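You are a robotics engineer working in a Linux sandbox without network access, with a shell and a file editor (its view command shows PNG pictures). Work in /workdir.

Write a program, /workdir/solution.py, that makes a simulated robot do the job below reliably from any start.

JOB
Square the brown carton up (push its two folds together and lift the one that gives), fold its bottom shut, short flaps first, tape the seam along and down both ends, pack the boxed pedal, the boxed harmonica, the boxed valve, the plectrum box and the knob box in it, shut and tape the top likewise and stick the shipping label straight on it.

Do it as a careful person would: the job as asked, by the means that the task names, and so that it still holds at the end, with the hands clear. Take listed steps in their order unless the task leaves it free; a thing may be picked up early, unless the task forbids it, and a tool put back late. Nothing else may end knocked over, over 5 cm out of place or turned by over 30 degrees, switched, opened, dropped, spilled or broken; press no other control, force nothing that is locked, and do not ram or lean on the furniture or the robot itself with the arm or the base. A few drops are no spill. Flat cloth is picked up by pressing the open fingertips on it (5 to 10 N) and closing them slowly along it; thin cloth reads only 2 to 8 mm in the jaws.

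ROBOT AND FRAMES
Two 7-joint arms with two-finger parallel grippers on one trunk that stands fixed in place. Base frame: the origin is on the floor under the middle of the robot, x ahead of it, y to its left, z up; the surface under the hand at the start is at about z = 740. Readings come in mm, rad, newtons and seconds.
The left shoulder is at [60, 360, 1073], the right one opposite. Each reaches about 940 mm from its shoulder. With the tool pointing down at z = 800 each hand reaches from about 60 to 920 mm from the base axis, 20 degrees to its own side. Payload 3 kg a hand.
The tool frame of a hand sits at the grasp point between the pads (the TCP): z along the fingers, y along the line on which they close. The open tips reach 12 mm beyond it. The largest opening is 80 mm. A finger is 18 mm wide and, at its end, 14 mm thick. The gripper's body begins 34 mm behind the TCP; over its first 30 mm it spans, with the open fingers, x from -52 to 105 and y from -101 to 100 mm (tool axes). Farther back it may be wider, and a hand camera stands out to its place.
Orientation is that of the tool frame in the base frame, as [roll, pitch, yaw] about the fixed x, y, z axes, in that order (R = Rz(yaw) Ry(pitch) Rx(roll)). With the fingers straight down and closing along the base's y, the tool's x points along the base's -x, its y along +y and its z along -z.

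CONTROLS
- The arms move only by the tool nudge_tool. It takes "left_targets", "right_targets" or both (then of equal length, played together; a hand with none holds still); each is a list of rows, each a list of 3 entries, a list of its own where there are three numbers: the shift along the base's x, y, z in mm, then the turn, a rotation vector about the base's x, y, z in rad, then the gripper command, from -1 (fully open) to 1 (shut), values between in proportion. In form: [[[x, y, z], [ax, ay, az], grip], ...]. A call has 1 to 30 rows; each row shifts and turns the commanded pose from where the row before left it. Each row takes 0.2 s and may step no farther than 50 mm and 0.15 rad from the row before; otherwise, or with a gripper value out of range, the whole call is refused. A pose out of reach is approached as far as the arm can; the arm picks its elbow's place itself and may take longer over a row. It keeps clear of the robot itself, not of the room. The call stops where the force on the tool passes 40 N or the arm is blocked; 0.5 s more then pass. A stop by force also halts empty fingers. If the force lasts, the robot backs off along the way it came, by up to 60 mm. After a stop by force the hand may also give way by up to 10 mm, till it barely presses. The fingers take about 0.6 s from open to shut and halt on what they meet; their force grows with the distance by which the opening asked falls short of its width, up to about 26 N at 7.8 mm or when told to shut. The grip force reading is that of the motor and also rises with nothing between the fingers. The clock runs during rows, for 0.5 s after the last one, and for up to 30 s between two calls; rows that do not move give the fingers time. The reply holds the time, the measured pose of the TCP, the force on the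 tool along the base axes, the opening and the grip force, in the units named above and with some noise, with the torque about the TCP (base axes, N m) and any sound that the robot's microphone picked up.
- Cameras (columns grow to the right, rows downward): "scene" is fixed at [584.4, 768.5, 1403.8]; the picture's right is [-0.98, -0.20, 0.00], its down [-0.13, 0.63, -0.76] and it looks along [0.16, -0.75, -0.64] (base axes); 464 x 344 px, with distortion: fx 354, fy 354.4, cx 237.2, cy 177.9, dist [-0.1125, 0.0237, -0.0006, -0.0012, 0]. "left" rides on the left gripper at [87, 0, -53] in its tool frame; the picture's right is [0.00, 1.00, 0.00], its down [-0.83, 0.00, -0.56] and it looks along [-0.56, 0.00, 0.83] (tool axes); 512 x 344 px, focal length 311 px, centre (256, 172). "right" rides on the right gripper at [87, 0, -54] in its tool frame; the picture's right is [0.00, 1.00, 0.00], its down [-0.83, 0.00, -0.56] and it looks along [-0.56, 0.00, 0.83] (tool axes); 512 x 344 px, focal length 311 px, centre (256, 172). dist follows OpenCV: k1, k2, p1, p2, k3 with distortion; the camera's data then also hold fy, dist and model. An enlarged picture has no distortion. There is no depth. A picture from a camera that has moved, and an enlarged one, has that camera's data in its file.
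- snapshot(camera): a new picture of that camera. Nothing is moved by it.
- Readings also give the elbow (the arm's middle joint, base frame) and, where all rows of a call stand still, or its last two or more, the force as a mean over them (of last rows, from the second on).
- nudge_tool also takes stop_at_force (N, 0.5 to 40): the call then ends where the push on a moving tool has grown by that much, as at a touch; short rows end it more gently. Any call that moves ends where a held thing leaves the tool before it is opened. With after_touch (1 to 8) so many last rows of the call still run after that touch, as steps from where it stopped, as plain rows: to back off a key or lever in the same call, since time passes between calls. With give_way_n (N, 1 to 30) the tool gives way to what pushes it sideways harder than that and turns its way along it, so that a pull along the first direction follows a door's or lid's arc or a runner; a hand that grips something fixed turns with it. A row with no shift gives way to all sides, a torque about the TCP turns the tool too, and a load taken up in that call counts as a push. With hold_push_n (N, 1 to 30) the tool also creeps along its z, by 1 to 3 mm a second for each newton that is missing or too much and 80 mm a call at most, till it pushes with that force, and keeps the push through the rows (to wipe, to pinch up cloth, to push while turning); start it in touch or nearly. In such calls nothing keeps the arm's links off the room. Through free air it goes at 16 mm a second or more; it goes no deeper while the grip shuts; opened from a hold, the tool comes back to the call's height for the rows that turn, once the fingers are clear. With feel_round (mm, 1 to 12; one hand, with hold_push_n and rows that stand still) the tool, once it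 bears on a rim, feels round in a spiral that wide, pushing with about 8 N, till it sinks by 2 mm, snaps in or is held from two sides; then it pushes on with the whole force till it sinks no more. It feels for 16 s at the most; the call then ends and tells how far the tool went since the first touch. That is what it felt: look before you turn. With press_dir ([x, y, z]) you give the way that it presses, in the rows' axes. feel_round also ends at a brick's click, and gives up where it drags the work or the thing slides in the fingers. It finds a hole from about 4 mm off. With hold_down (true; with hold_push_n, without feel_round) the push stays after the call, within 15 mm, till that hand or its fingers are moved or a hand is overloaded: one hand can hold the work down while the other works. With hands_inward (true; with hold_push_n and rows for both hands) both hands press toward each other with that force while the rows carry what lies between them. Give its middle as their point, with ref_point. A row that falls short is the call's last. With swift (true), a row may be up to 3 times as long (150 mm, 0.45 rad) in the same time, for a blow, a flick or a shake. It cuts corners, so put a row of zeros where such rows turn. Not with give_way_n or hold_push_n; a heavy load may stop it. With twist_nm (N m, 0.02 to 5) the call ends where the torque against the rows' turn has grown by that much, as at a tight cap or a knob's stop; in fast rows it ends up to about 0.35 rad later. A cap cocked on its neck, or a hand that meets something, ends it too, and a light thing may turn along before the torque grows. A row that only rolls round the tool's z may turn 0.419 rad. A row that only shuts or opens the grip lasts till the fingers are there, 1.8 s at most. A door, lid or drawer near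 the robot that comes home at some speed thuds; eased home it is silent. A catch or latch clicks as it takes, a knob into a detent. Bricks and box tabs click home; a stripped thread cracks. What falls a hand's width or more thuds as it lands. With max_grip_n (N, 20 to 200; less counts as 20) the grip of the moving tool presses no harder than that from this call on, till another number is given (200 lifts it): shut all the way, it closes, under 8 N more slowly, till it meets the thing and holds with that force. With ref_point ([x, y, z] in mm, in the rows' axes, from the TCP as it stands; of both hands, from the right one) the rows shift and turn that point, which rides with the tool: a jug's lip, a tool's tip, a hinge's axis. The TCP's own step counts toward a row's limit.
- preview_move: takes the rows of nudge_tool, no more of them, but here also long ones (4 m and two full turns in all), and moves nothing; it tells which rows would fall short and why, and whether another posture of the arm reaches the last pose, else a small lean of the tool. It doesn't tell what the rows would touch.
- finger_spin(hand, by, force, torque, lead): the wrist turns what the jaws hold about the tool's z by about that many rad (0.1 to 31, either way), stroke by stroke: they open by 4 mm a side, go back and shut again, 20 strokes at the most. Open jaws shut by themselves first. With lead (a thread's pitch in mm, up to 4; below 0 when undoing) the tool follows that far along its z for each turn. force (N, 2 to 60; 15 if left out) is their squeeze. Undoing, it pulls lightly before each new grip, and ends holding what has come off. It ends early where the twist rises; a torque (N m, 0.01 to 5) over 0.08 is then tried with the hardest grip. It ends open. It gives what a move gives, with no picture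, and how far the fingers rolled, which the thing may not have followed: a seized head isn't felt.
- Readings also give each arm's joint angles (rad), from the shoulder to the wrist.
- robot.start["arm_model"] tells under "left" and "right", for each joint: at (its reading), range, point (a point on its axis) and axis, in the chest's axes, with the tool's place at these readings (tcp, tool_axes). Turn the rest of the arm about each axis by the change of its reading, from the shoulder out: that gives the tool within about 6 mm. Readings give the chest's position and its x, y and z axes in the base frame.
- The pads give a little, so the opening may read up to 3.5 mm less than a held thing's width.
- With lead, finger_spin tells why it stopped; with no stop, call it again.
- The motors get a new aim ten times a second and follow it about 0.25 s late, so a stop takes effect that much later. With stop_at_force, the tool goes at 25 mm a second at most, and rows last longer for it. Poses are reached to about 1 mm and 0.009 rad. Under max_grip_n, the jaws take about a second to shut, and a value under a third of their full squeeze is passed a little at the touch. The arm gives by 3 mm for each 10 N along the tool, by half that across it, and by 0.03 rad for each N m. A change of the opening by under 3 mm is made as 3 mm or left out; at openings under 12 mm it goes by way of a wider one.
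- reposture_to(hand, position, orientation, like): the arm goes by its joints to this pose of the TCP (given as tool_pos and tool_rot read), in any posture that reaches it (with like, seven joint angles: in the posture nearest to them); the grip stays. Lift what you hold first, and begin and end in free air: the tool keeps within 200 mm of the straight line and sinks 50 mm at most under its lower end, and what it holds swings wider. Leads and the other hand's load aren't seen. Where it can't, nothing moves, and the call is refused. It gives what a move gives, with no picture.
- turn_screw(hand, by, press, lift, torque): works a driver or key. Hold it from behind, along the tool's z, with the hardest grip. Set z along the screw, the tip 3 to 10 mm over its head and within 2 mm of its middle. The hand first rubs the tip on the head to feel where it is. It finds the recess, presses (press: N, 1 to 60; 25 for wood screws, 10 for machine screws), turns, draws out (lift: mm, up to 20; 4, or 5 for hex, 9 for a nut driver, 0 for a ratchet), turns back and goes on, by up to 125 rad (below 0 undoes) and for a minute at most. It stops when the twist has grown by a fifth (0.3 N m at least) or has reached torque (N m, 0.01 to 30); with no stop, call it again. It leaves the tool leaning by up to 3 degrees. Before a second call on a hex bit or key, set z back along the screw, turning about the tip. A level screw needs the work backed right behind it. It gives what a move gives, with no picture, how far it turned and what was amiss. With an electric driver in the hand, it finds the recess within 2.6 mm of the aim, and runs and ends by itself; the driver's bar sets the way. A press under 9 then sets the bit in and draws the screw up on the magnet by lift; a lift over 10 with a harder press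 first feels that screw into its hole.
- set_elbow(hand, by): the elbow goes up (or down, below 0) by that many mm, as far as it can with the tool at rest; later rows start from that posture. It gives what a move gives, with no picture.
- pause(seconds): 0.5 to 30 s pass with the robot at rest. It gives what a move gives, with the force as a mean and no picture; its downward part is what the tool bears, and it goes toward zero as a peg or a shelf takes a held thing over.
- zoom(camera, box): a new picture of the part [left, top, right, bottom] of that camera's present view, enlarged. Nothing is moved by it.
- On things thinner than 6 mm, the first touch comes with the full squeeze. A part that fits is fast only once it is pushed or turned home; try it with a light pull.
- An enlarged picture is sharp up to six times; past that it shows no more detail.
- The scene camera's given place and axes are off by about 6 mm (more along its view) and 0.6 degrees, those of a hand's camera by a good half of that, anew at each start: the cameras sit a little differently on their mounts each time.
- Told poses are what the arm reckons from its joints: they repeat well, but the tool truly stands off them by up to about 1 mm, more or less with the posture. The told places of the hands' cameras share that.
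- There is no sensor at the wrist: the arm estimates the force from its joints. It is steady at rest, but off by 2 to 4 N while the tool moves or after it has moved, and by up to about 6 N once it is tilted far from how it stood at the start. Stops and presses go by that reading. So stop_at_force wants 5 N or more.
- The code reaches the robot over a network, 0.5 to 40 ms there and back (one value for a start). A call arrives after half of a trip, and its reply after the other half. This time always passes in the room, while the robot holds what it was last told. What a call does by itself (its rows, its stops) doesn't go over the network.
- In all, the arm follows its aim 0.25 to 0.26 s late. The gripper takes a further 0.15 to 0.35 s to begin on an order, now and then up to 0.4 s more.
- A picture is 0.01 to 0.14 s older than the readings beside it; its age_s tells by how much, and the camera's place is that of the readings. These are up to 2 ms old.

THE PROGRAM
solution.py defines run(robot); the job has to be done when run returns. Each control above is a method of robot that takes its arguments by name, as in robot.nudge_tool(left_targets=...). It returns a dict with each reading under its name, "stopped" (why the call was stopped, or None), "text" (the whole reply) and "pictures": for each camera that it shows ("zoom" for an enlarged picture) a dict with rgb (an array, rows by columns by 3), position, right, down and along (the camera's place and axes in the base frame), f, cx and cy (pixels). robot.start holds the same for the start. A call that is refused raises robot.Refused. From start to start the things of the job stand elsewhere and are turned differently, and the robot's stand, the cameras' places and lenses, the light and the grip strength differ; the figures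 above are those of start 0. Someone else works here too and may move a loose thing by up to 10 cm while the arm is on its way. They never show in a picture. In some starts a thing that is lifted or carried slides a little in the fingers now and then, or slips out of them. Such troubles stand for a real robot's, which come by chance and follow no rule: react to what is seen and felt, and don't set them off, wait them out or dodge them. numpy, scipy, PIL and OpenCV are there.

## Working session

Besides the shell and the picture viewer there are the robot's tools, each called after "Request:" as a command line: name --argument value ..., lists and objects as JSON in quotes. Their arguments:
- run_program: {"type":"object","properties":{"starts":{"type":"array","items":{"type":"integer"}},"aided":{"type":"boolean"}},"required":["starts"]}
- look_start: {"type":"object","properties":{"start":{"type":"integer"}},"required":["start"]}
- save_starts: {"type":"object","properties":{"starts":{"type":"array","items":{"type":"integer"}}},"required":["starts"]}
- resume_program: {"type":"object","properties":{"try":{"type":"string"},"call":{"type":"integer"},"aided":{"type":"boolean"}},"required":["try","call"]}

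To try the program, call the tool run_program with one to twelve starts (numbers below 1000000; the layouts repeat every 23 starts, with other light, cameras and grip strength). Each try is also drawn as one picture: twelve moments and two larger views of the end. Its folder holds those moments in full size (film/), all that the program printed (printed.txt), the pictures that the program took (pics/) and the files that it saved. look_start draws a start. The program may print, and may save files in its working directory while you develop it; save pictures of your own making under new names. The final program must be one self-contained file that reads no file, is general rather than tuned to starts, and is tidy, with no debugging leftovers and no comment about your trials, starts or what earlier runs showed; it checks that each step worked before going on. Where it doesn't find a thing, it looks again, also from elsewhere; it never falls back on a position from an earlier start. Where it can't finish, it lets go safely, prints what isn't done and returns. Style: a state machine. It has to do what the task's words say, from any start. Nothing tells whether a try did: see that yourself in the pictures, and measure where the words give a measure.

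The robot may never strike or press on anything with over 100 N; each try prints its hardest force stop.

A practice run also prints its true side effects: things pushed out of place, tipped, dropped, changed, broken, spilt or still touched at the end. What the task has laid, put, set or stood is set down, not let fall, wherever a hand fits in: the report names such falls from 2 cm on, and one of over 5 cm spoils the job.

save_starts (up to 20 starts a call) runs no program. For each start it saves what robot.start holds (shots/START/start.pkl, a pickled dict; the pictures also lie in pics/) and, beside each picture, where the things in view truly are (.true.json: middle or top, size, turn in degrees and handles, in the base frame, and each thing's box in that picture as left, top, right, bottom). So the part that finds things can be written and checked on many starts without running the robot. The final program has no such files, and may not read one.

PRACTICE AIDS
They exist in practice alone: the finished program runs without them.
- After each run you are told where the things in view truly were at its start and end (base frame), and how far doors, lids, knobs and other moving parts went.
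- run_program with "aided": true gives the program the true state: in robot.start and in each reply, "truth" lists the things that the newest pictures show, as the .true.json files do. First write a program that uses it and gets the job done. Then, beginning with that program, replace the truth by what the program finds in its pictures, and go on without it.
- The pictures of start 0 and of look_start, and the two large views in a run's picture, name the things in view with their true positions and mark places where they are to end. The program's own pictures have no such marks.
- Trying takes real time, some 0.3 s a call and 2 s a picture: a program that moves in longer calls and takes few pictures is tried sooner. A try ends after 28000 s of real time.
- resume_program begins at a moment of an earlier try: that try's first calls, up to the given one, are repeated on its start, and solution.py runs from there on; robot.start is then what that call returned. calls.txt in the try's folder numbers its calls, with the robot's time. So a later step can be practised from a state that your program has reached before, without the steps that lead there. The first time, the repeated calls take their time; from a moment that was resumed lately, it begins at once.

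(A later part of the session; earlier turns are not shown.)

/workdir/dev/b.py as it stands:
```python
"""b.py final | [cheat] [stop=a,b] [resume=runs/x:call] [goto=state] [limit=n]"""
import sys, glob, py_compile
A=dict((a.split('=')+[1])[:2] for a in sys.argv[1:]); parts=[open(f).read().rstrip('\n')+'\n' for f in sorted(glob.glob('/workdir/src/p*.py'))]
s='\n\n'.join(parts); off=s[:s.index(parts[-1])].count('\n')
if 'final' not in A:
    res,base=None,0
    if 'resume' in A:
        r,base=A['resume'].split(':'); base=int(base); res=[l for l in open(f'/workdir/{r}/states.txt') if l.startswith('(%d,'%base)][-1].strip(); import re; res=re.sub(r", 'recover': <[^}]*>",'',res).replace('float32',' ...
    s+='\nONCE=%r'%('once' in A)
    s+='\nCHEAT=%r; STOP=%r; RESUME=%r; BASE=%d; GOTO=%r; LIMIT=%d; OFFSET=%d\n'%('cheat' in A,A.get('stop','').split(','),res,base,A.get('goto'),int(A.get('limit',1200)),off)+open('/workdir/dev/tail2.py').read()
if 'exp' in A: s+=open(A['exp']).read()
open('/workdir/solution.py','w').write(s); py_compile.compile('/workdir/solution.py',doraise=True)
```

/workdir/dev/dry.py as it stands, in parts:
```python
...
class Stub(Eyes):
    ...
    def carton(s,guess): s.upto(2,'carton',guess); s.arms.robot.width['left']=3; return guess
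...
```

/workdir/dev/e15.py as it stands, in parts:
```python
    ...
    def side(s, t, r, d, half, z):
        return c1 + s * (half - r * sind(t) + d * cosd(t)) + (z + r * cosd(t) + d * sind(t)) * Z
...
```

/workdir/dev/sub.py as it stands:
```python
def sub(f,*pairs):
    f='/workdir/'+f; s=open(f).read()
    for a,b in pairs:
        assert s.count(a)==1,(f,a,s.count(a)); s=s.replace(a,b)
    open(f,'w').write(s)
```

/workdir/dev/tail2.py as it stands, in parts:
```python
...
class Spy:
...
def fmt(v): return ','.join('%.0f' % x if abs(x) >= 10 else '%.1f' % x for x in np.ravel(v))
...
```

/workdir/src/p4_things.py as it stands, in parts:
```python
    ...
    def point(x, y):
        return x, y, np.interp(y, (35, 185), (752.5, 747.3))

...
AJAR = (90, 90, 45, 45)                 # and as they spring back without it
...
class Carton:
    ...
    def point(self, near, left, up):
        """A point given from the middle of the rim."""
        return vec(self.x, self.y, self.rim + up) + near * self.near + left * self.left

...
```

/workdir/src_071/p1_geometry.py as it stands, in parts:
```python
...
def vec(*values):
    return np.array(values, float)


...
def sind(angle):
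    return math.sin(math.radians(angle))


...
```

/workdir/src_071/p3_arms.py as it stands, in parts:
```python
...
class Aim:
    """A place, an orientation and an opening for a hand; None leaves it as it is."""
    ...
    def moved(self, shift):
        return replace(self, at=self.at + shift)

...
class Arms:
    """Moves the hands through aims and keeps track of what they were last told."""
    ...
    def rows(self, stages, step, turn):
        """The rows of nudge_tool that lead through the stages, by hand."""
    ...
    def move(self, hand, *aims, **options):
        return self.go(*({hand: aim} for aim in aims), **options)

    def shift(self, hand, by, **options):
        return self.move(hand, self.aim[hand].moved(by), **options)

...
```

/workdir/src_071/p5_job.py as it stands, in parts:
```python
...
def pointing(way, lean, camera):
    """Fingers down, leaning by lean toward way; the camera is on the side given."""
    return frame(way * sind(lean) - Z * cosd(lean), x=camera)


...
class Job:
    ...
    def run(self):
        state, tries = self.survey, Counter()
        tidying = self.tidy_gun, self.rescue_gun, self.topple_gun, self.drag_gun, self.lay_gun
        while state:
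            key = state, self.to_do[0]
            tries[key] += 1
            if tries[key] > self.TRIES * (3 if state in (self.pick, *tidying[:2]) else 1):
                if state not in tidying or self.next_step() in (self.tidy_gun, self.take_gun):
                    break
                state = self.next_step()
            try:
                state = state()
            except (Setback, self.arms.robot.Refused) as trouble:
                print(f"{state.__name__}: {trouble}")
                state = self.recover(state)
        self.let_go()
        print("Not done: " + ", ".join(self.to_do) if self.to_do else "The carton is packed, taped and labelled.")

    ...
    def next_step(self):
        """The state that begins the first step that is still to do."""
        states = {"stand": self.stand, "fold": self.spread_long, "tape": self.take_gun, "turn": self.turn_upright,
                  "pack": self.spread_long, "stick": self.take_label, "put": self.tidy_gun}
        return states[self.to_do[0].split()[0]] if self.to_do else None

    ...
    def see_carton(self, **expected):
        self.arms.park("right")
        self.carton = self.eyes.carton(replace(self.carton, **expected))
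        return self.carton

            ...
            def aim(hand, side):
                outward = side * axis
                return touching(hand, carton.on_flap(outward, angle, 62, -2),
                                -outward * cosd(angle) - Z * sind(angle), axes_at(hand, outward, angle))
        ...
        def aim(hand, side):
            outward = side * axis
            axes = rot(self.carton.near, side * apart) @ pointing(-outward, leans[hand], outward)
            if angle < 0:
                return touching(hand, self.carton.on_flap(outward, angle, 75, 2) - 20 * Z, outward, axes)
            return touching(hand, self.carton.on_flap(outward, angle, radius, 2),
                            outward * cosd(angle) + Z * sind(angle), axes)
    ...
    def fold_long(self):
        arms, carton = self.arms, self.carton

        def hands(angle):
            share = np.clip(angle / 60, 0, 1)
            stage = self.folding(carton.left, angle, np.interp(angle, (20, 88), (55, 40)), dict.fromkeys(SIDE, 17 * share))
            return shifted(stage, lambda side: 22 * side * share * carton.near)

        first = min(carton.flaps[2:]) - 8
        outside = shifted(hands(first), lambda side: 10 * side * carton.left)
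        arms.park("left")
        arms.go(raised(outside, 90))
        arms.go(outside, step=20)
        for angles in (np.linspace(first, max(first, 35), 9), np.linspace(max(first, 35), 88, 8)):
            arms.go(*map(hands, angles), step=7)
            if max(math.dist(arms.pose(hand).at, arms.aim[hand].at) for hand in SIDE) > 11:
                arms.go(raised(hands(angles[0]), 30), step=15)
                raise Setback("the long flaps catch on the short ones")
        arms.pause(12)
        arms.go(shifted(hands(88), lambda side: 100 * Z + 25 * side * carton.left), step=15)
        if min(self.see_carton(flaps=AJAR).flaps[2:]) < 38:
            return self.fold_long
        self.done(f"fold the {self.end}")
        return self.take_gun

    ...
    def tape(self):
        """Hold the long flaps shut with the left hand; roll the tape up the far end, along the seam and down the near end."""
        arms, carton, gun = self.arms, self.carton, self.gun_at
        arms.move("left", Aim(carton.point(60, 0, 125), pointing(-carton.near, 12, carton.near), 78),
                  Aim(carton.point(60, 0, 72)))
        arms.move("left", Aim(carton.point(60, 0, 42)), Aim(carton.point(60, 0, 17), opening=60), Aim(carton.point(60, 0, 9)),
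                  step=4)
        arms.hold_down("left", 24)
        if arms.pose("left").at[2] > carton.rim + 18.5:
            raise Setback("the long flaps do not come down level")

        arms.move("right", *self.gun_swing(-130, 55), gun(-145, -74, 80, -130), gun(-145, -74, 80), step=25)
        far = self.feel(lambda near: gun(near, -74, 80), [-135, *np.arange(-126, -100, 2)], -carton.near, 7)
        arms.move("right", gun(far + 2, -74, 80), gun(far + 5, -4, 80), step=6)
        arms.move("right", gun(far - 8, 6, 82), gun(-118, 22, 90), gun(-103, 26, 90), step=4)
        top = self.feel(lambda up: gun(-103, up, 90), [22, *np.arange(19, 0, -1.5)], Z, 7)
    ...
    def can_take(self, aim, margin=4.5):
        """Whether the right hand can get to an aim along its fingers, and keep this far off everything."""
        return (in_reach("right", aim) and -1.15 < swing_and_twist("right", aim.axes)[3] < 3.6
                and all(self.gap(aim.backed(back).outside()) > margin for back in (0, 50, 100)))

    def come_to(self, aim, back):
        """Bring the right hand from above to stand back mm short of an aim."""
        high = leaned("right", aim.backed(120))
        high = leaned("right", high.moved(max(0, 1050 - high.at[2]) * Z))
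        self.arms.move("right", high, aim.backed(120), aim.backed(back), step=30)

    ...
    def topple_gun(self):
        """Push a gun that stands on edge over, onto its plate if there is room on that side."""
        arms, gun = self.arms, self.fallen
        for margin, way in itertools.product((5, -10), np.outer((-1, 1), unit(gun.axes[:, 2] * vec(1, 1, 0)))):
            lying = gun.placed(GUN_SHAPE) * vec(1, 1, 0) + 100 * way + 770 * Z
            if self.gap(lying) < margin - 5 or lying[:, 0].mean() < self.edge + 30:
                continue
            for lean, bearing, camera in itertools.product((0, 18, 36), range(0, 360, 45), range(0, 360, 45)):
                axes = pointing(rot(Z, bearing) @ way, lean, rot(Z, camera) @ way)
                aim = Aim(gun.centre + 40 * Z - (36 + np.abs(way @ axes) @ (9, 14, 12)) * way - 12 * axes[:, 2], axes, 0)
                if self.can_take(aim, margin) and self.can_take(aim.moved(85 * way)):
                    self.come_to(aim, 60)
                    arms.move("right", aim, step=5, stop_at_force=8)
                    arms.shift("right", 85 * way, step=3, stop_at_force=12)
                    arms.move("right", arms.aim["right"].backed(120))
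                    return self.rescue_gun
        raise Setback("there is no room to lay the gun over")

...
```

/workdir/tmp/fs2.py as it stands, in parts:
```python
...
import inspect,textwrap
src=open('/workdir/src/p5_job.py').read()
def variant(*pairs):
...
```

```bash
cd /workdir && cat > /tmp/e2.py <<'EOF'
exec(open('dev/sub.py').read())
sub('src/p5_job.py',
('''        """Push a gun that stands on edge over, onto its plate if there is room on that side."""''',
 '''        """Tip a gun that stands on edge over, onto its plate if there is room; the fingers rise lest it only slide."""'''),
('''gun.centre + 40 * Z - (36''','''gun.centre + 10 * Z - (36'''),
('''                if self.can_take(aim, margin) and self.can_take(aim.moved(85 * way)):
                    self.come_to(aim, 60)
                    arms.move("right", aim, step=5, stop_at_force=8)
                    arms.shift("right", 85 * way, step=3, stop_at_force=12)
''','''                stroke = aim.moved(38 * way + 33 * Z), aim.moved(95 * way + 52 * Z)
                if self.can_take(aim, margin) and self.can_take(stroke[-1]):
                    self.come_to(aim, 70)
                    arms.move("right", aim, step=5, stop_at_force=8)
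                    arms.move("right", *stroke, step=4, stop_at_force=12)
'''),
('''        if min(self.see_carton(flaps=AJAR).flaps[2:]) < 38:''','''        if sum(self.see_carton(flaps=AJAR).flaps[2:]) < 72:'''),
('''        arms.move("left", Aim(carton.point(60, 0, 125), pointing(-carton.near, 12, carton.near), 78),
                  Aim(carton.point(60, 0, 72)))
        arms.move("left", Aim(carton.point(60, 0, 42)), Aim(carton.point(60, 0, 17), opening=60), Aim(carton.point(60, 0, 9)),
                  step=4)
''','''        slit = 37.5 * (sind(carton.flaps[3]) - sind(carton.flaps[2]))      # midway between the flaps' edges
        arms.move("left", Aim(carton.point(60, slit, 130), pointing(-carton.near, 12, carton.near), 78),
                  Aim(carton.point(60, slit, 76)))
        arms.move("left", Aim(carton.point(60, slit / 2, 42)), Aim(carton.point(60, 0, 17), opening=60),
                  Aim(carton.point(60, 0, 9)), step=4)
'''),
('''                if state not in tidying or self.next_step() in (self.tidy_gun, self.take_gun):
                    break
                state = self.next_step()
''','''                if state not in tidying or self.next_step() != self.take_label:
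                    break
                state = self.take_label
'''))
EOF
python3 /tmp/e2.py
cat > dev/x2.py <<'EOF'

# ---- experiment: the fingers are opened at random during carries
import random
_plain = Spy.__getattr__
HAZARD = {'tape': 1 / 55, 'return_gun': 1 / 55, 'stow': 1 / 50}; LEFT = {'right': 2, 'left': 3}; RNG = random.Random()
def _attr(s, name):
    call = _plain(s, name)
    if name != 'nudge_tool': return call
    def wrapped_call(**kw):
        fr = sys._getframe(1)
        while fr and not isinstance(fr.f_locals.get('self'), Job): fr = fr.f_back
        state = fr.f_code.co_name; hand = 'left' if state == 'stow' else 'right'; rows = kw.get(hand + '_targets'); job = fr.f_locals['self']
        if not hasattr(Spy, 'seeded'): Spy.seeded = True; RNG.seed(int(s.start['pictures']['scene']['rgb'].sum()))
        if state in HAZARD and rows and len(kw) == 1 and LEFT[hand] and rows[0][2] == 1 and job.arms.reply[hand + '_opening'] > 15 and max(np.linalg.norm(r[0]) for r in rows) > (8 if hand == 'left' else 12):
            hits = [k for k in range(1, len(rows) + 1) if RNG.random() < HAZARD[state]]
            if hits:
                LEFT[hand] -= 1; width = job.arms.reply[hand + '_opening']; still = [[0, 0, 0], [0, 0, 0]]
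                call(**{hand + '_targets': rows[:hits[0]]})
                call(**{hand + '_targets': [still + [1 - (width + (16 if hand == 'right' else 7)) / 40]] * 6})
                rep = dict(call(**{hand + '_targets': [still + [1]] * 4}))
                print('DROP', state, 'row', hits[0], 'of', len(rows), fmt(rep[hand + '_tool_pos']), 'o', rep[hand + '_opening'], file=LOG, flush=True)
                rep['stopped'] = 'the held thing left the tool (made)'
                return rep
        return call(**kw)
    return wrapped_call
Spy.__getattr__ = _attr
EOF
python3 dev/b.py limit=1400 exp=dev/x2.py && timeout 100 python3 dev/dry.py 5 2>&1 | cut -c1-150 | tail -8; timeout 300 python3 dev/dry2.py 1 14 2>&1 | cut -c1-200 | tail -22
```

```text
== 5 edge 510 calls 442 pics 100 t 1123 rep 9 flat [665. -15.   0.] align align -3,10 -17,10 15,10 -2,-12 -2,33 
    overbend overbend:284 l [468.  44. 850.] err 0/0 SW 380 j7 0.00
    overbend overbend:289 left-table 2
    tape tape:614 hands 17 wrist/body
    tape tape:622 r [381.  23. 917.] err 0/0 SW 305 j5 0.00
== 10 bottom up home [ 712. -272.    0.] carton y -15 hub [ 833. -246.  766.] yaw 18: lay 1s
== 1 upright home [ 736. -320.    0.] carton y -24 hub [ 732. -352.  766.] yaw -35: lay 1s
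== 20 upright home [ 727. -326.    0.] carton y -24 hub [ 813. -327.  766.] yaw -5: lay 1s
== 2 bottom up home [ 707. -313.    3.] carton y -24 roller [ 806. -260.  799.] yaw -80: Traceback (most recent call last):
  File "/workdir/dev/dry2.py", line 27, in <module>
    w=unit(sh[0]); ax=rot(np.cross(Z,w),90)@g.axes; cur[0]=replace(g,centre=(g.centre+85*w)*vec(1,1,0)+767*Z,axes=ax); print('topple to','A' if ax[2,2]>0 else 'B',end=' ')
           ~~^^^
IndexError: list index out of range
```

```bash
cd /workdir && cat dev/dry2.py | cut -c1-260
```

```text
"""dry run of the gun rescue on random fallen poses"""
import sys; N=sys.argv[1:]; sys.argv=sys.argv[:1]
src=open('/workdir/dev/dry.py').read(); exec(src[:src.index('for a in sys.argv')])
body=src[src.index('    i=int(a)'):src.index("    j=J(r)")]
import textwrap, time
rng=np.random.default_rng(int(N[0]))
for trial in range(int(N[1])):
    a=rng.integers(23); exec(textwrap.dedent(body)); j=J(r); j.eyes=Stub(j.arms); r.state='survey'; j.survey(); r.worst={}; r.gone.add('gunX')
    j.carton=replace(j.work_place(rng.choice(['upright','bottom up'])),flaps=AJAR)
    while 1:
        rest=rng.choice(list(GUN_RESTS),p=[.2,.5,.15,.15]); ax,h=GUN_RESTS[rest]
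        g=Block(vec(rng.uniform(edge+100,880),j.gun_place[1]+rng.uniform(-60,150),h),rot(Z,rng.uniform(-180,180))@ax,(110,110,54))
        if j.gap(g.placed(GUN_SHAPE)*vec(1,1,0)+770*Z)>0: break
    Fake.boxes=(lambda old: lambda s:[b for b in old(s) if b[0] not in('roll','handle','nose')])(Fake.boxes)
    cur=[g]; j.eyes.fallen_gun=lambda p: cur[0]; log=[]; state=j.rescue_gun; t0=time.time()
    print('==',a,j.carton.stance,'home',j.gun_place.round(),'carton y %.0f'%j.carton.y,rest,g.centre.round(),'yaw %.0f'%math.degrees(math.atan2(g.axes[1,0],g.axes[0,0])),end=': ')
    try:
        for k in range(14):
            r.state=state.__name__; r.width['right']=22 if r.state=='lay_gun' else 0; g=cur[0]
            if r.state=='tidy_gun': break
            if r.state=='drag_gun':
                mv=[]; j.can_slide=lambda p,pv,m:(mv.append(m),Job.can_slide(j,p,pv,m))[1]; nt=r.nudge_tool; r.nudge_tool=lambda **kw:{**nt(**kw),**({'stopped':'as was asked'} if 'stop_at_force' in kw else {})}
            if r.state=='topple_gun': sh=[]; j.arms.shift=lambda h,by,**kw:(sh.append(by),Arms.shift(j.arms,h,by,**kw))[1]
            state=state()
            if r.state=='drag_gun': del r.nudge_tool; m=mv[-1]; cur[0]=replace(g,centre=g.centre+m*vec(1,1,0),axes=rot(Z,m[2])@g.axes); print('drag',m,end=' ')
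            if r.state=='topple_gun':
                w=unit(sh[0]); ax=rot(np.cross(Z,w),90)@g.axes; cur[0]=replace(g,centre=(g.centre+85*w)*vec(1,1,0)+767*Z,axes=ax); print('topple to','A' if ax[2,2]>0 else 'B',end=' ')
            if r.state=='lay_gun': print('lay',end=' ')
    except Setback as e: print('SETBACK',e,end='')
    print('%.0fs'%(time.time()-t0))
    for (s_,k_),(b,m) in r.worst.items(): print('      ',s_,m)
```

```bash
cd /workdir && python3 - <<'EOF'
s=open('dev/dry2.py').read()
s=s.replace("sh=[]; j.arms.shift=lambda h,by,**kw:(sh.append(by),Arms.shift(j.arms,h,by,**kw))[1]","sh=[]; j.arms.move=lambda h,*a,**kw:(kw.get('stop_at_force')==12 and sh.append((a[1].at-a[0].at)*vec(1,1,0)),Arms.move(j.arms,h,*a,**kw))[1]")
s=s.replace("p=[.2,.5,.15,.15]","p=[.1,.2,.2,.5]")
open('dev/dry2.py','w').write(s)
EOF
(timeout 200 python3 dev/dry2.py 1 14 > tmp/l1.txt 2>&1 & timeout 200 python3 dev/dry2.py 2 14 > tmp/l2.txt 2>&1; wait); cat tmp/l1.txt tmp/l2.txt | cut -c1-190
```

```text
== 10 bottom up home [ 712. -272.    0.] carton y -15 roll [ 833. -246.  795.] yaw 18: topple to B lay 2s
== 1 upright home [ 736. -320.    0.] carton y -24 roll [ 732. -352.  795.] yaw -35: topple to B lay 1s
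== 20 upright home [ 727. -326.    0.] carton y -24 hub [ 813. -327.  766.] yaw -5: lay 1s
== 2 bottom up home [ 707. -313.    3.] carton y -24 roller [ 806. -260.  799.] yaw -80: topple to A drag [ -60. -100.   30.] lay 3s
== 16 upright home [ 747. -382.   -8.] carton y -74 roller [ 749. -418.  799.] yaw 44: topple to A lay 1s
== 10 bottom up home [ 712. -272.    0.] carton y -15 roller [ 858. -324.  799.] yaw 10: topple to A lay 1s
== 20 upright home [ 727. -326.    0.] carton y -24 plate [ 783. -207.  767.] yaw 33: lay 1s
== 18 upright home [ 762. -276.    1.] carton y -15 hub [ 827. -296.  766.] yaw -151: drag [-140.  -20.  -10.] lay 1s
== 5 bottom up home [ 718. -269.    0.] carton y -15 roller [ 847. -230.  799.] yaw -81: topple to A drag [ -40. -140.   10.] lay 1s
       drag_gun drag_gun:738 right-label feeder -3
== 21 upright home [ 763. -383.   -6.] carton y -74 hub [ 783. -274.  766.] yaw 167: drag [-140.  -40.    0.] lay 1s
== 20 upright home [ 727. -326.    0.] carton y -24 roll [ 852. -297.  795.] yaw 32: topple to A drag [-140.   40.  -20.] lay 1s
== 20 upright home [ 727. -326.    0.] carton y -24 roller [ 858. -212.  799.] yaw 139: topple to A drag [-140.   40.    0.] lay 1s
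== 1 bottom up home [ 736. -320.    0.] carton y -24 hub [ 817. -336.  766.] yaw 119: drag [-140.  120.   20.] lay 1s
== 7 upright home [ 724. -317.    8.] carton y -24 roller [ 654. -298.  799.] yaw -66: topple to B lay 1s
== 19 upright home [ 805. -229.    0.] carton y -15 hub [ 839. -270.  766.] yaw 36: lay 1s
== 18 bottom up home [ 762. -276.    1.] carton y -15 hub [ 625. -279.  766.] yaw 57: lay 1s
== 7 bottom up home [ 724. -317.    8.] carton y -24 hub [ 727. -237.  766.] yaw -28: drag [   0. -100.   30.] lay 1s
       lay_gun lay_gun:762 r [ 671. -409. 1150.] err 0/0 SW 460 j7 0.00
== 5 bottom up home [ 718. -269.    0.] carton y -15 roller [ 794. -247.  799.] yaw -113: topple to A drag [-140.  -20.  -10.] drag [-120.  -80.  -30.] lay 3s
       drag_gun drag_gun:738 right-label feeder 0
== 7 upright home [ 724. -317.    8.] carton y -24 roller [ 851. -214.  799.] yaw -65: topple to A SETBACK the gun lies out of reach1s
       topple_gun come_to:671 r [ 726. -273. 1051.] err 0/0 SW 500 j7 0.00
== 20 bottom up home [ 727. -326.    0.] carton y -24 roll [ 797. -363.  795.] yaw -142: topple to A lay 1s
== 22 upright home [ 719. -272.    0.] carton y -15 roller [ 794. -154.  799.] yaw 52: topple to B lay 1s
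== 10 upright home [ 712. -272.    0.] carton y -15 roller [ 776. -158.  799.] yaw -1: topple to B lay 1s
== 2 bottom up home [ 707. -313.    3.] carton y -24 roll [ 751. -328.  795.] yaw -144: topple to A lay 1s
== 11 upright home [ 783. -221.    0.] carton y -15 roll [ 874. -157.  795.] yaw 96: topple to A SETBACK the gun lies out of reach0s
== 18 upright home [ 762. -276.    1.] carton y -15 hub [ 656. -298.  766.] yaw 37: lay 1s
== 3 upright home [ 720. -260.   -2.] carton y -15 plate [ 835. -299.  767.] yaw -18: lay 1s
== 12 upright home [ 727. -379.    0.] carton y -74 roller [ 777. -333.  799.] yaw 167: topple to A drag [-140.    0.   10.] lay 1s
== 12 upright home [ 727. -379.    0.] carton y -74 roller [ 822. -436.  799.] yaw -73: topple to A lay 2s
       topple_gun come_to:671 r [ 728. -460. 1052.] err 0/0 SW 558 j7 0.00
       lay_gun lay_gun:762 r [ 668. -445. 1151.] err 0/0 SW 436 j7 0.00
```

```bash
cd /workdir && cat > /tmp/e2.py <<'EOF'
exec(open('dev/sub.py').read())
sub('src/p5_job.py',
('''or lying[:, 0].mean() < self.edge + 30:''','''or not self.edge + 30 < lying[:, 0].mean() < 875 - 4 * margin:'''))
EOF
python3 /tmp/e2.py; python3 dev/b.py limit=1400 exp=dev/x2.py
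```

```text
(no output)
```

Request:
run_program --starts '[46,47,48,50,53,55,56,58,59,62,65,67]' --aided true

```text
start 46: the program ran to its end; ended at 1880 s after 886 calls; force stops 0; side effects: order picks was dropped, not set down; boxed pedal was let fall 3 cm into its place; plectrum box was let fall 12 cm into its place; picture: runs/072_start46/film.png
truly, at the start (base frame, mm): brown carton middle [740.0, 44.0, 742.0], turned -88.0 degrees; boxed pedal middle [875.0, 295.0, 764.0], turned -90.0 degrees; brown carton inside top [695.0, 42.0, 818.0], turned -88.0 degrees; boxed harmonica middle [795.0, 295.0, 757.0], turned -90.0 degrees; boxed valve middle [725.0, 295.0, 759.0], turned -90.0 degrees; plectrum box middle [655.0, 337.0, 756.0], turned -90.0 degrees; knob box middle [655.0, 253.0, 758.0], turned -90.0 degrees; shipping label middle [774.0, -450.0, 815.0], turned -90.0 degrees; brown carton back bottom flap middle [657.0, -109.0, 751.0], turned to 0.0 degrees (shut 90.0, open 0.0); goods board middle [765.0, 295.0, 744.0], turned -90.0 degrees; brown carton back wall middle [745.0, -106.0, 751.0], turned to 178.0 degrees (shut 90.0, open 0.0); brown carton left bottom flap middle [654.0, 76.0, 748.0], turned to 0.0 degrees (shut 90.0, open 0.0); red tape gun middle [770.0, -290.0, 769.0], turned 0.0 degrees; brown carton front bottom flap middle [651.0, 40.0, 742.0], turned to 0.0 degrees (shut 90.0, open 0.0); kitchen scale tare button middle [844.0, 595.0, 899.0], slid to -0.0 (shut 0.0, open 2.0); brown carton back top flap middle [834.0, -103.0, 751.0], turned to 0.0 degrees (shut 90.0, open 0.0)
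truly, at the end (base frame, mm): brown carton middle [643.0, -88.0, 792.0], turned 172.0 degrees; boxed harmonica middle [674.0, -7.0, 790.0], turned -99.0 degrees; shipping label middle [774.0, -450.0, 815.0], turned -90.0 degrees; cress seedling middle [550.0, -670.0, 913.0], turned 80.0 degrees; moisture meter middle [219.0, -668.0, 873.0], turned 170.0 degrees; kitchen scale tare button middle [844.0, 595.0, 899.0], slid to -0.0 (shut 0.0, open 2.0); label feeder middle [800.0, -450.0, 777.0], turned -90.0 degrees; brown carton front top flap middle [647.0, -62.0, 870.0], turned to 44.8 degrees (shut 90.0, open 0.0); red tape gun middle [754.0, -284.0, 769.0], turned 0.0 degrees; goods board middle [765.0, 295.0, 744.0], turned -90.0 degrees
truly, parts that move: brown carton back bottom flap turns from 90 (shut) to 0 (open) degrees: 0 at the start, -93.3 to 90.4 on the way, 90 at the end; brown carton back wall turns from 90 (shut) to 0 (open) degrees: 178 at the start, 45 to 178 on the way, 88.6 at the end; brown carton left bottom flap turns from 90 (shut) to 0 (open) degrees: 0 at the start, -0.2 to 151.2 on the way, 89.7 at the end; brown carton front bottom flap turns from 90 (shut) to 0 (open) degrees: 0 at the start, -92.6 to 90.4 on the way, 90 at the end; kitchen scale tare button slides from 0 (shut) to 2 (open) mm: -0 at the start, -0 to -0 on the way, -0 at the end; brown carton back top flap turns from 90 (shut) to 0 (open) degrees: 0 at the start, -92.3 to 81.9 on the way, 43.3 at the end; brown carton left wall turns from 90 (shut) to 0 (open) degrees: 2 at the start, 2 to 135 on the way, 91.4 at the end; brown carton left top flap turns from 90 (shut) to 0 (open) degrees: 0 at the start, -70.6 to 143.6 on the way, 88.5 at the end
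tape: the held thing left the tool (made)
stow: the held thing left the tool (made)
stow: the held thing left the tool (made)
stow: the held thing left the tool (made)
tape: the long flaps do not come down level
tape: the long flaps do not come down level
tape: the long flaps do not come down level
tape: the long flaps do not come down level
Not done: tape the top, stick the label on

start 47: the program ran to its end; ended at 1754 s after 818 calls; force stops 0; side effects: order harp was dropped, not set down; boxed harmonica was let fall 16 cm into its place; picture: runs/072_start47/film.png
truly, at the start (base frame, mm): brown carton middle [715.0, 24.0, 742.0], turned -79.0 degrees; boxed pedal middle [586.0, 286.0, 764.0], turned 84.0 degrees; brown carton inside top [671.0, 15.0, 818.0], turned -79.0 degrees; boxed harmonica middle [666.0, 279.0, 757.0], turned 84.0 degrees; boxed valve middle [736.0, 272.0, 759.0], turned 84.0 degrees; plectrum box middle [801.0, 223.0, 756.0], turned 84.0 degrees; knob box middle [809.0, 307.0, 758.0], turned 84.0 degrees; shipping label middle [743.0, -506.0, 815.0], turned -74.0 degrees; brown carton back bottom flap middle [655.0, -140.0, 751.0], turned to 0.0 degrees (shut 90.0, open 0.0); brown carton right bottom flap middle [665.0, -174.0, 744.0], turned to -0.0 degrees (shut 90.0, open 0.0); brown carton front bottom flap middle [627.0, 7.0, 742.0], turned to 0.0 degrees (shut 90.0, open 0.0); brown carton left bottom flap middle [625.0, 43.0, 748.0], turned to 0.0 degrees (shut 90.0, open 0.0); brown carton back wall middle [742.0, -124.0, 751.0], turned to 178.0 degrees (shut 90.0, open 0.0); red tape gun middle [701.0, -331.0, 769.0], turned 0.0 degrees; goods board middle [696.0, 276.0, 744.0], turned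 84.0 degrees; brown carton left wall middle [708.0, 58.0, 748.0], turned to 2.0 degrees (shut 90.0, open 0.0)
truly, at the end (base frame, mm): brown carton middle [640.0, -95.0, 792.0], turned 174.0 degrees; plectrum box middle [642.0, -46.0, 837.0], turned 87.0 degrees; knob box middle [644.0, -4.0, 839.0], turned 87.0 degrees; shipping label middle [743.0, -506.0, 815.0], turned -74.0 degrees; red tape gun middle [699.0, -331.0, 769.0], turned 0.0 degrees; label feeder middle [767.0, -498.0, 777.0], turned -74.0 degrees; goods board middle [696.0, 276.0, 744.0], turned 84.0 degrees; brown carton front top flap middle [643.0, -69.0, 871.0], turned to 43.1 degrees (shut 90.0, open 0.0)
truly, parts that move: brown carton back bottom flap turns from 90 (shut) to 0 (open) degrees: 0 at the start, -92.6 to 90.3 on the way, 90 at the end; brown carton right bottom flap turns from 90 (shut) to 0 (open) degrees: -0 at the start, -0 to 142.9 on the way, 89.7 at the end; brown carton front bottom flap turns from 90 (shut) to 0 (open) degrees: 0 at the start, -94.4 to 90.3 on the way, 90 at the end; brown carton left bottom flap turns from 90 (shut) to 0 (open) degrees: 0 at the start, -0.2 to 151.2 on the way, 89.7 at the end; brown carton back wall turns from 90 (shut) to 0 (open) degrees: 178 at the start, 45 to 178 on the way, 88.7 at the end; brown carton left wall turns from 90 (shut) to 0 (open) degrees: 2 at the start, 2 to 135 on the way, 91.3 at the end; brown carton left top flap turns from 90 (shut) to 0 (open) degrees: 0 at the start, -72.2 to 149.6 on the way, 90.7 at the end; brown carton back top flap turns from 90 (shut) to 0 (open) degrees: 0 at the start, -92.2 to 78.8 on the way, 40.5 at the end
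tape: the held thing left the tool (made)
stow: the held thing left the tool (made)
tape: the long flaps do not come down level
tape: the long flaps do not come down level
tape: the long flaps do not come down level
tape: the long flaps do not come down level
Not done: tape the top, stick the label on

start 48: the program ran to its end; ended at 1012 s after 499 calls; force stops 1, the hardest at 40 N; side effects: order gun on the floor; picture: runs/072_start48/film.png
truly, at the start (base frame, mm): brown carton middle [693.0, 17.0, 742.0], turned -94.0 degrees; boxed pedal middle [816.0, 240.0, 764.0], turned -92.0 degrees; brown carton inside top [648.0, 20.0, 818.0], turned -94.0 degrees; boxed harmonica middle [736.0, 242.0, 757.0], turned -92.0 degrees; boxed valve middle [666.0, 244.0, 759.0], turned -92.0 degrees; plectrum box middle [597.0, 288.0, 756.0], turned -92.0 degrees; knob box middle [595.0, 204.0, 758.0], turned -92.0 degrees; shipping label middle [707.0, -494.0, 815.0], turned -104.0 degrees; red tape gun middle [685.0, -330.0, 769.0], turned 3.0 degrees; brown carton right bottom flap middle [594.0, -161.0, 744.0], turned to -0.0 degrees (shut 90.0, open 0.0); brown carton back bottom flap middle [593.0, -126.0, 751.0], turned to 0.0 degrees (shut 90.0, open 0.0); brown carton back wall middle [681.0, -132.0, 751.0], turned to 178.0 degrees (shut 90.0, open 0.0); brown carton back top flap middle [770.0, -139.0, 751.0], turned to 0.0 degrees (shut 90.0, open 0.0); label feeder middle [732.0, -500.0, 777.0], turned -104.0 degrees; brown carton front bottom flap middle [604.0, 24.0, 742.0], turned to 0.0 degrees (shut 90.0, open 0.0); brown carton left bottom flap middle [610.0, 58.0, 748.0], turned to 0.0 degrees (shut 90.0, open 0.0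)
truly, at the end (base frame, mm): brown carton middle [657.0, -96.0, 866.0], turned -7.0 degrees; boxed pedal middle [816.0, 240.0, 764.0], turned -92.0 degrees; brown carton inside top [666.0, -19.0, 911.0], turned -7.0 degrees; boxed harmonica middle [736.0, 242.0, 757.0], turned -92.0 degrees; boxed valve middle [666.0, 244.0, 759.0], turned -92.0 degrees; plectrum box middle [597.0, 288.0, 756.0], turned -92.0 degrees; knob box middle [595.0, 204.0, 758.0], turned -92.0 degrees; shipping label middle [707.0, -494.0, 815.0], turned -104.0 degrees; cress seedling middle [500.0, -720.0, 913.0], turned 80.0 degrees; kitchen scale tare button middle [794.0, 545.0, 899.0], slid to -0.0 (shut 0.0, open 2.0); label feeder middle [732.0, -500.0, 777.0], turned -104.0 degrees; brown carton front bottom flap middle [662.0, -58.0, 917.0], turned to 90.2 degrees (shut 90.0, open 0.0); goods board middle [706.0, 243.0, 744.0], turned -92.0 degrees
truly, parts that move: brown carton right bottom flap turns from 90 (shut) to 0 (open) degrees: -0 at the start, -0 to 140.1 on the way, 90.2 at the end; brown carton back bottom flap turns from 90 (shut) to 0 (open) degrees: 0 at the start, -93.8 to 90.4 on the way, 90.3 at the end; brown carton back wall turns from 90 (shut) to 0 (open) degrees: 178 at the start, 45 to 178 on the way, 88 at the end; brown carton back top flap turns from 90 (shut) to 0 (open) degrees: 0 at the start, -0.1 to 1.1 on the way, 0.5 at the end; brown carton front bottom flap turns from 90 (shut) to 0 (open) degrees: 0 at the start, -93.8 to 90.3 on the way, 90.2 at the end; brown carton left bottom flap turns from 90 (shut) to 0 (open) degrees: 0 at the start, 0 to 151.7 on the way, 92 at the end; kitchen scale tare button slides from 0 (shut) to 2 (open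) mm: -0 at the start, -0 to -0 on the way, -0 at the end; brown carton left wall turns from 90 (shut) to 0 (open) degrees: 2 at the start, 2 to 135 on the way, 92 at the end
tape: the held thing left the tool (made)
rescue_gun: the tape gun is not to be seen on the table
rescue_gun: the tape gun is not to be seen on the table
rescue_gun: the tape gun is not to be seen on the table
rescue_gun: the tape gun is not to be seen on the table
rescue_gun: the tape gun is not to be seen on the table
rescue_gun: the tape gun is not to be seen on the table
rescue_gun: the tape gun is not to be seen on the table
rescue_gun: the tape gun is not to be seen on the table
rescue_gun: the tape gun is not to be seen on the table
rescue_gun: the tape gun is not to be seen on the table
rescue_gun: the tape gun is not to be seen on the table
rescue_gun: the tape gun is not to be seen on the table
Not done: turn the carton upright, pack the boxed pedal, pack the boxed harmonica, pack the boxed valve, pack the plectrum box, pack the knob box, fold the top, tape the top, stick the label on, put the tape gun back

start 50: the program ran to its end; ended at 760 s after 347 calls; force stops 1, the hardest at 40 N; side effects: none; picture: runs/072_start50/film.png
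truly, at the start (base frame, mm): brown carton middle [722.0, 151.0, 742.0], turned -97.0 degrees; boxed pedal middle [809.0, 396.0, 764.0], turned -88.0 degrees; brown carton inside top [678.0, 157.0, 818.0], turned -97.0 degrees; boxed harmonica middle [729.0, 393.0, 757.0], turned -88.0 degrees; boxed valve middle [659.0, 391.0, 759.0], turned -88.0 degrees; plectrum box middle [588.0, 430.0, 756.0], turned -88.0 degrees; knob box middle [591.0, 346.0, 758.0], turned -88.0 degrees; shipping label middle [667.0, -343.0, 815.0], turned -102.0 degrees; brown carton back bottom flap middle [616.0, 14.0, 751.0], turned to 0.0 degrees (shut 90.0, open 0.0); brown carton right bottom flap middle [615.0, -22.0, 744.0], turned to -0.0 degrees (shut 90.0, open 0.0); brown carton back wall middle [704.0, 3.0, 751.0], turned to 178.0 degrees (shut 90.0, open 0.0); brown carton front bottom flap middle [634.0, 162.0, 742.0], turned to 0.0 degrees (shut 90.0, open 0.0); red tape gun middle [715.0, -184.0, 769.0], turned -6.0 degrees; brown carton left bottom flap middle [642.0, 197.0, 748.0], turned to 0.0 degrees (shut 90.0, open 0.0); brown carton back top flap middle [792.0, -8.0, 751.0], turned to 0.0 degrees (shut 90.0, open 0.0); brown carton left wall middle [727.0, 186.0, 748.0], turned to 2.0 degrees (shut 90.0, open 0.0)
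truly, at the end (base frame, mm): brown carton middle [658.0, -39.0, 866.0], turned -4.0 degrees; boxed pedal middle [809.0, 396.0, 764.0], turned -88.0 degrees; boxed harmonica middle [729.0, 393.0, 757.0], turned -88.0 degrees; boxed valve middle [659.0, 391.0, 759.0], turned -88.0 degrees; plectrum box middle [588.0, 430.0, 756.0], turned -88.0 degrees; shipping label middle [667.0, -343.0, 815.0], turned -102.0 degrees; cress seedling middle [500.0, -570.0, 913.0], turned 80.0 degrees; moisture meter middle [169.0, -568.0, 873.0], turned 170.0 degrees; label feeder middle [693.0, -348.0, 777.0], turned -102.0 degrees; heated propagator warmth selector middle [700.0, -671.0, 894.0], turned to 0.0 degrees (shut 0.0, open 150.0); goods board middle [699.0, 392.0, 744.0], turned -88.0 degrees; brown carton back bottom flap middle [665.0, 85.0, 941.0], turned to 51.1 degrees (shut 90.0, open 0.0); brown carton back wall middle [667.0, 114.0, 866.0], turned to 90.0 degrees (shut 90.0, open 0.0); brown carton left bottom flap middle [589.0, 42.0, 912.0], turned to 92.2 degrees (shut 90.0, open 0.0); brown carton left wall middle [551.0, 45.0, 866.0], turned to 90.0 degrees (shut 90.0, open 0.0); kitchen scale tare button middle [794.0, 695.0, 899.0], slid to -0.0 (shut 0.0, open 2.0)
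truly, parts that move: brown carton back bottom flap turns from 90 (shut) to 0 (open) degrees: 0 at the start, -93.1 to 90.4 on the way, 51.1 at the end; brown carton right bottom flap turns from 90 (shut) to 0 (open) degrees: -0 at the start, -0 to 141.4 on the way, 87.1 at the end; brown carton back wall turns from 90 (shut) to 0 (open) degrees: 178 at the start, 45 to 178 on the way, 90 at the end; brown carton front bottom flap turns from 90 (shut) to 0 (open) degrees: 0 at the start, -94.6 to 90.3 on the way, 50.2 at the end; brown carton left bottom flap turns from 90 (shut) to 0 (open) degrees: 0 at the start, 0 to 152 on the way, 92.2 at the end; brown carton back top flap turns from 90 (shut) to 0 (open) degrees: 0 at the start, -0.3 to 1 on the way, 0.6 at the end; brown carton left wall turns from 90 (shut) to 0 (open) degrees: 2 at the start, 2 to 135 on the way, 90 at the end; heated propagator warmth selector turns from 0 (shut) to 150 (open) degrees: 0 at the start, 0 to 0 on the way, 0 at the end
tape: the held thing left the tool (made)
topple_gun: there is no room to lay the gun over
topple_gun: there is no room to lay the gun over
topple_gun: there is no room to lay the gun over
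topple_gun: there is no room to lay the gun over
Not done: tape the bottom, turn the carton upright, pack the boxed pedal, pack the boxed harmonica, pack the boxed valve, pack the plectrum box, pack the knob box, fold the top, tape the top, stick the label on, put the tape gun back

start 53: the program ran to its end; ended at 1836 s after 878 calls; force stops 1, the hardest at 40 N; side effects: none; picture: runs/072_start53/film.png
truly, at the start (base frame, mm): brown carton middle [693.0, 1.0, 742.0], turned -73.0 degrees; boxed pedal middle [836.0, 237.0, 764.0], turned -94.0 degrees; brown carton inside top [650.0, -12.0, 818.0], turned -73.0 degrees; boxed harmonica middle [756.0, 242.0, 757.0], turned -94.0 degrees; boxed valve middle [686.0, 247.0, 759.0], turned -94.0 degrees; plectrum box middle [619.0, 293.0, 756.0], turned -94.0 degrees; knob box middle [614.0, 209.0, 758.0], turned -94.0 degrees; shipping label middle [719.0, -514.0, 815.0], turned -81.0 degrees; brown carton back bottom flap middle [653.0, -169.0, 751.0], turned to 0.0 degrees (shut 90.0, open 0.0); brown carton front bottom flap middle [608.0, -26.0, 742.0], turned to 0.0 degrees (shut 90.0, open 0.0); brown carton left bottom flap middle [601.0, 9.0, 748.0], turned to 0.0 degrees (shut 90.0, open 0.0); brown carton back wall middle [737.0, -142.0, 751.0], turned to 178.0 degrees (shut 90.0, open 0.0); brown carton left wall middle [682.0, 34.0, 748.0], turned to 2.0 degrees (shut 90.0, open 0.0); goods board middle [726.0, 244.0, 744.0], turned -94.0 degrees; red tape gun middle [691.0, -341.0, 769.0], turned 8.0 degrees; brown carton back top flap middle [822.0, -116.0, 751.0], turned to 0.0 degrees (shut 90.0, open 0.0)
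truly, at the end (base frame, mm): brown carton middle [650.0, -100.0, 792.0], turned 172.0 degrees; plectrum box middle [659.0, -37.0, 815.0], turned -98.0 degrees; shipping label middle [719.0, -514.0, 815.0], turned -81.0 degrees; cress seedling middle [500.0, -720.0, 913.0], turned 80.0 degrees; kitchen scale tare button middle [794.0, 545.0, 899.0], slid to -0.0 (shut 0.0, open 2.0); label feeder middle [745.0, -510.0, 777.0], turned -81.0 degrees; red tape gun middle [563.0, -145.0, 781.0], turned -2.0 degrees; brown carton front top flap middle [654.0, -70.0, 867.0], turned to 51.4 degrees (shut 90.0, open 0.0); goods board middle [726.0, 244.0, 744.0], turned -94.0 degrees
truly, parts that move: brown carton back bottom flap turns from 90 (shut) to 0 (open) degrees: 0 at the start, -94.1 to 90.3 on the way, 90 at the end; brown carton front bottom flap turns from 90 (shut) to 0 (open) degrees: 0 at the start, -94.4 to 90.3 on the way, 90 at the end; brown carton left bottom flap turns from 90 (shut) to 0 (open) degrees: 0 at the start, -0.1 to 149.4 on the way, 89.7 at the end; brown carton back wall turns from 90 (shut) to 0 (open) degrees: 178 at the start, 45 to 178 on the way, 89.5 at the end; brown carton left wall turns from 90 (shut) to 0 (open) degrees: 2 at the start, 2 to 135 on the way, 90.5 at the end; brown carton back top flap turns from 90 (shut) to 0 (open) degrees: 0 at the start, -93.5 to 90.3 on the way, 51.9 at the end; kitchen scale tare button slides from 0 (shut) to 2 (open) mm: -0 at the start, -0 to -0 on the way, -0 at the end; brown carton left top flap turns from 90 (shut) to 0 (open) degrees: 0 at the start, -71 to 144.1 on the way, 87.5 at the end
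tape: the held thing left the tool (made)
stow: the held thing left the tool (made)
stow: the held thing left the tool (made)
tape: the held thing left the tool (made)
topple_gun: stopped in row 13 (right hand): the force on the tool passed its limit at 40 N (the readings are from after the stop); the commanded pose is now the measured one
topple_gun: there is no room to lay the gun over
topple_gun: there is no room to lay the gun over
Not done: tape the top, stick the label on, put the tape gun back

start 55: the program ran to its end; ended at 1731 s after 842 calls; force stops 1, the hardest at 42 N; side effects: none; picture: runs/072_start55/film.png
truly, at the start (base frame, mm): brown carton middle [693.0, 145.0, 742.0], turned -82.0 degrees; boxed pedal middle [851.0, 386.0, 764.0], turned -94.0 degrees; brown carton inside top [648.0, 138.0, 818.0], turned -82.0 degrees; boxed harmonica middle [772.0, 391.0, 757.0], turned -94.0 degrees; boxed valve middle [702.0, 396.0, 759.0], turned -94.0 degrees; plectrum box middle [635.0, 442.0, 756.0], turned -94.0 degrees; knob box middle [629.0, 358.0, 758.0], turned -94.0 degrees; shipping label middle [760.0, -341.0, 815.0], turned -90.0 degrees; brown carton back bottom flap middle [627.0, -16.0, 751.0], turned to 0.0 degrees (shut 90.0, open 0.0); brown carton back wall middle [715.0, -3.0, 751.0], turned to 178.0 degrees (shut 90.0, open 0.0); red tape gun middle [705.0, -175.0, 769.0], turned -10.0 degrees; brown carton back top flap middle [802.0, 10.0, 751.0], turned to 0.0 degrees (shut 90.0, open 0.0); brown carton front bottom flap middle [605.0, 132.0, 742.0], turned to 0.0 degrees (shut 90.0, open 0.0); brown carton left bottom flap middle [603.0, 167.0, 748.0], turned to 0.0 degrees (shut 90.0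, open 0.0); brown carton left wall middle [687.0, 180.0, 748.0], turned to 2.0 degrees (shut 90.0, open 0.0); brown carton front top flap middle [780.0, 158.0, 742.0], turned to 0.0 degrees (shut 90.0, open 0.0)
truly, at the end (base frame, mm): brown carton middle [657.0, -154.0, 792.0], turned -171.0 degrees; shipping label middle [760.0, -341.0, 815.0], turned -90.0 degrees; cress seedling middle [500.0, -570.0, 913.0], turned 80.0 degrees; moisture meter middle [169.0, -568.0, 873.0], turned 170.0 degrees; heated propagator warmth selector middle [700.0, -671.0, 894.0], turned to 0.0 degrees (shut 0.0, open 150.0); brown carton front top flap middle [652.0, -128.0, 871.0], turned to 43.4 degrees (shut 90.0, open 0.0); brown carton right top flap middle [574.0, -91.0, 840.0], turned to 88.9 degrees (shut 90.0, open 0.0); goods board middle [742.0, 393.0, 744.0], turned -94.0 degrees; label feeder middle [786.0, -341.0, 777.0], turned -90.0 degrees; brown carton right wall middle [537.0, -95.0, 792.0], turned to 91.9 degrees (shut 90.0, open 0.0); kitchen scale tare button middle [794.0, 695.0, 899.0], slid to -0.0 (shut 0.0, open 2.0); red tape gun middle [704.0, -203.0, 769.0], turned -6.0 degrees; heated propagator middle [620.0, -810.0, 1069.0], turned 180.0 degrees
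truly, parts that move: brown carton back bottom flap turns from 90 (shut) to 0 (open) degrees: 0 at the start, -92.5 to 90.4 on the way, 90 at the end; brown carton back wall turns from 90 (shut) to 0 (open) degrees: 178 at the start, 45 to 178 on the way, 88.1 at the end; brown carton back top flap turns from 90 (shut) to 0 (open) degrees: 0 at the start, -128.3 to 82.8 on the way, 31 at the end; brown carton front bottom flap turns from 90 (shut) to 0 (open) degrees: 0 at the start, -93.4 to 90.4 on the way, 90 at the end; brown carton left bottom flap turns from 90 (shut) to 0 (open) degrees: 0 at the start, 0 to 151.8 on the way, 89.7 at the end; brown carton left wall turns from 90 (shut) to 0 (open) degrees: 2 at the start, 2 to 135 on the way, 91.9 at the end; brown carton front top flap turns from 90 (shut) to 0 (open) degrees: 0 at the start, -94.4 to 82.3 on the way, 43.4 at the end; kitchen scale tare button slides from 0 (shut) to 2 (open) mm: -0 at the start, -0 to -0 on the way, -0 at the end
return_gun: the held thing left the tool (made)
stow: the held thing left the tool (made)
stow: the held thing left the tool (made)
stow: the held thing left the tool (made)
stow: stopped in row 8 (left hand): the force on the tool passed its limit at 42 N (the readings are from after the stop); the commanded pose is now the measured one
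Not done: tape the top, stick the label on, put the tape gun back

start 56: the program ran to its end; ended at 951 s after 423 calls; force stops 0; side effects: none; picture: runs/072_start56/film.png
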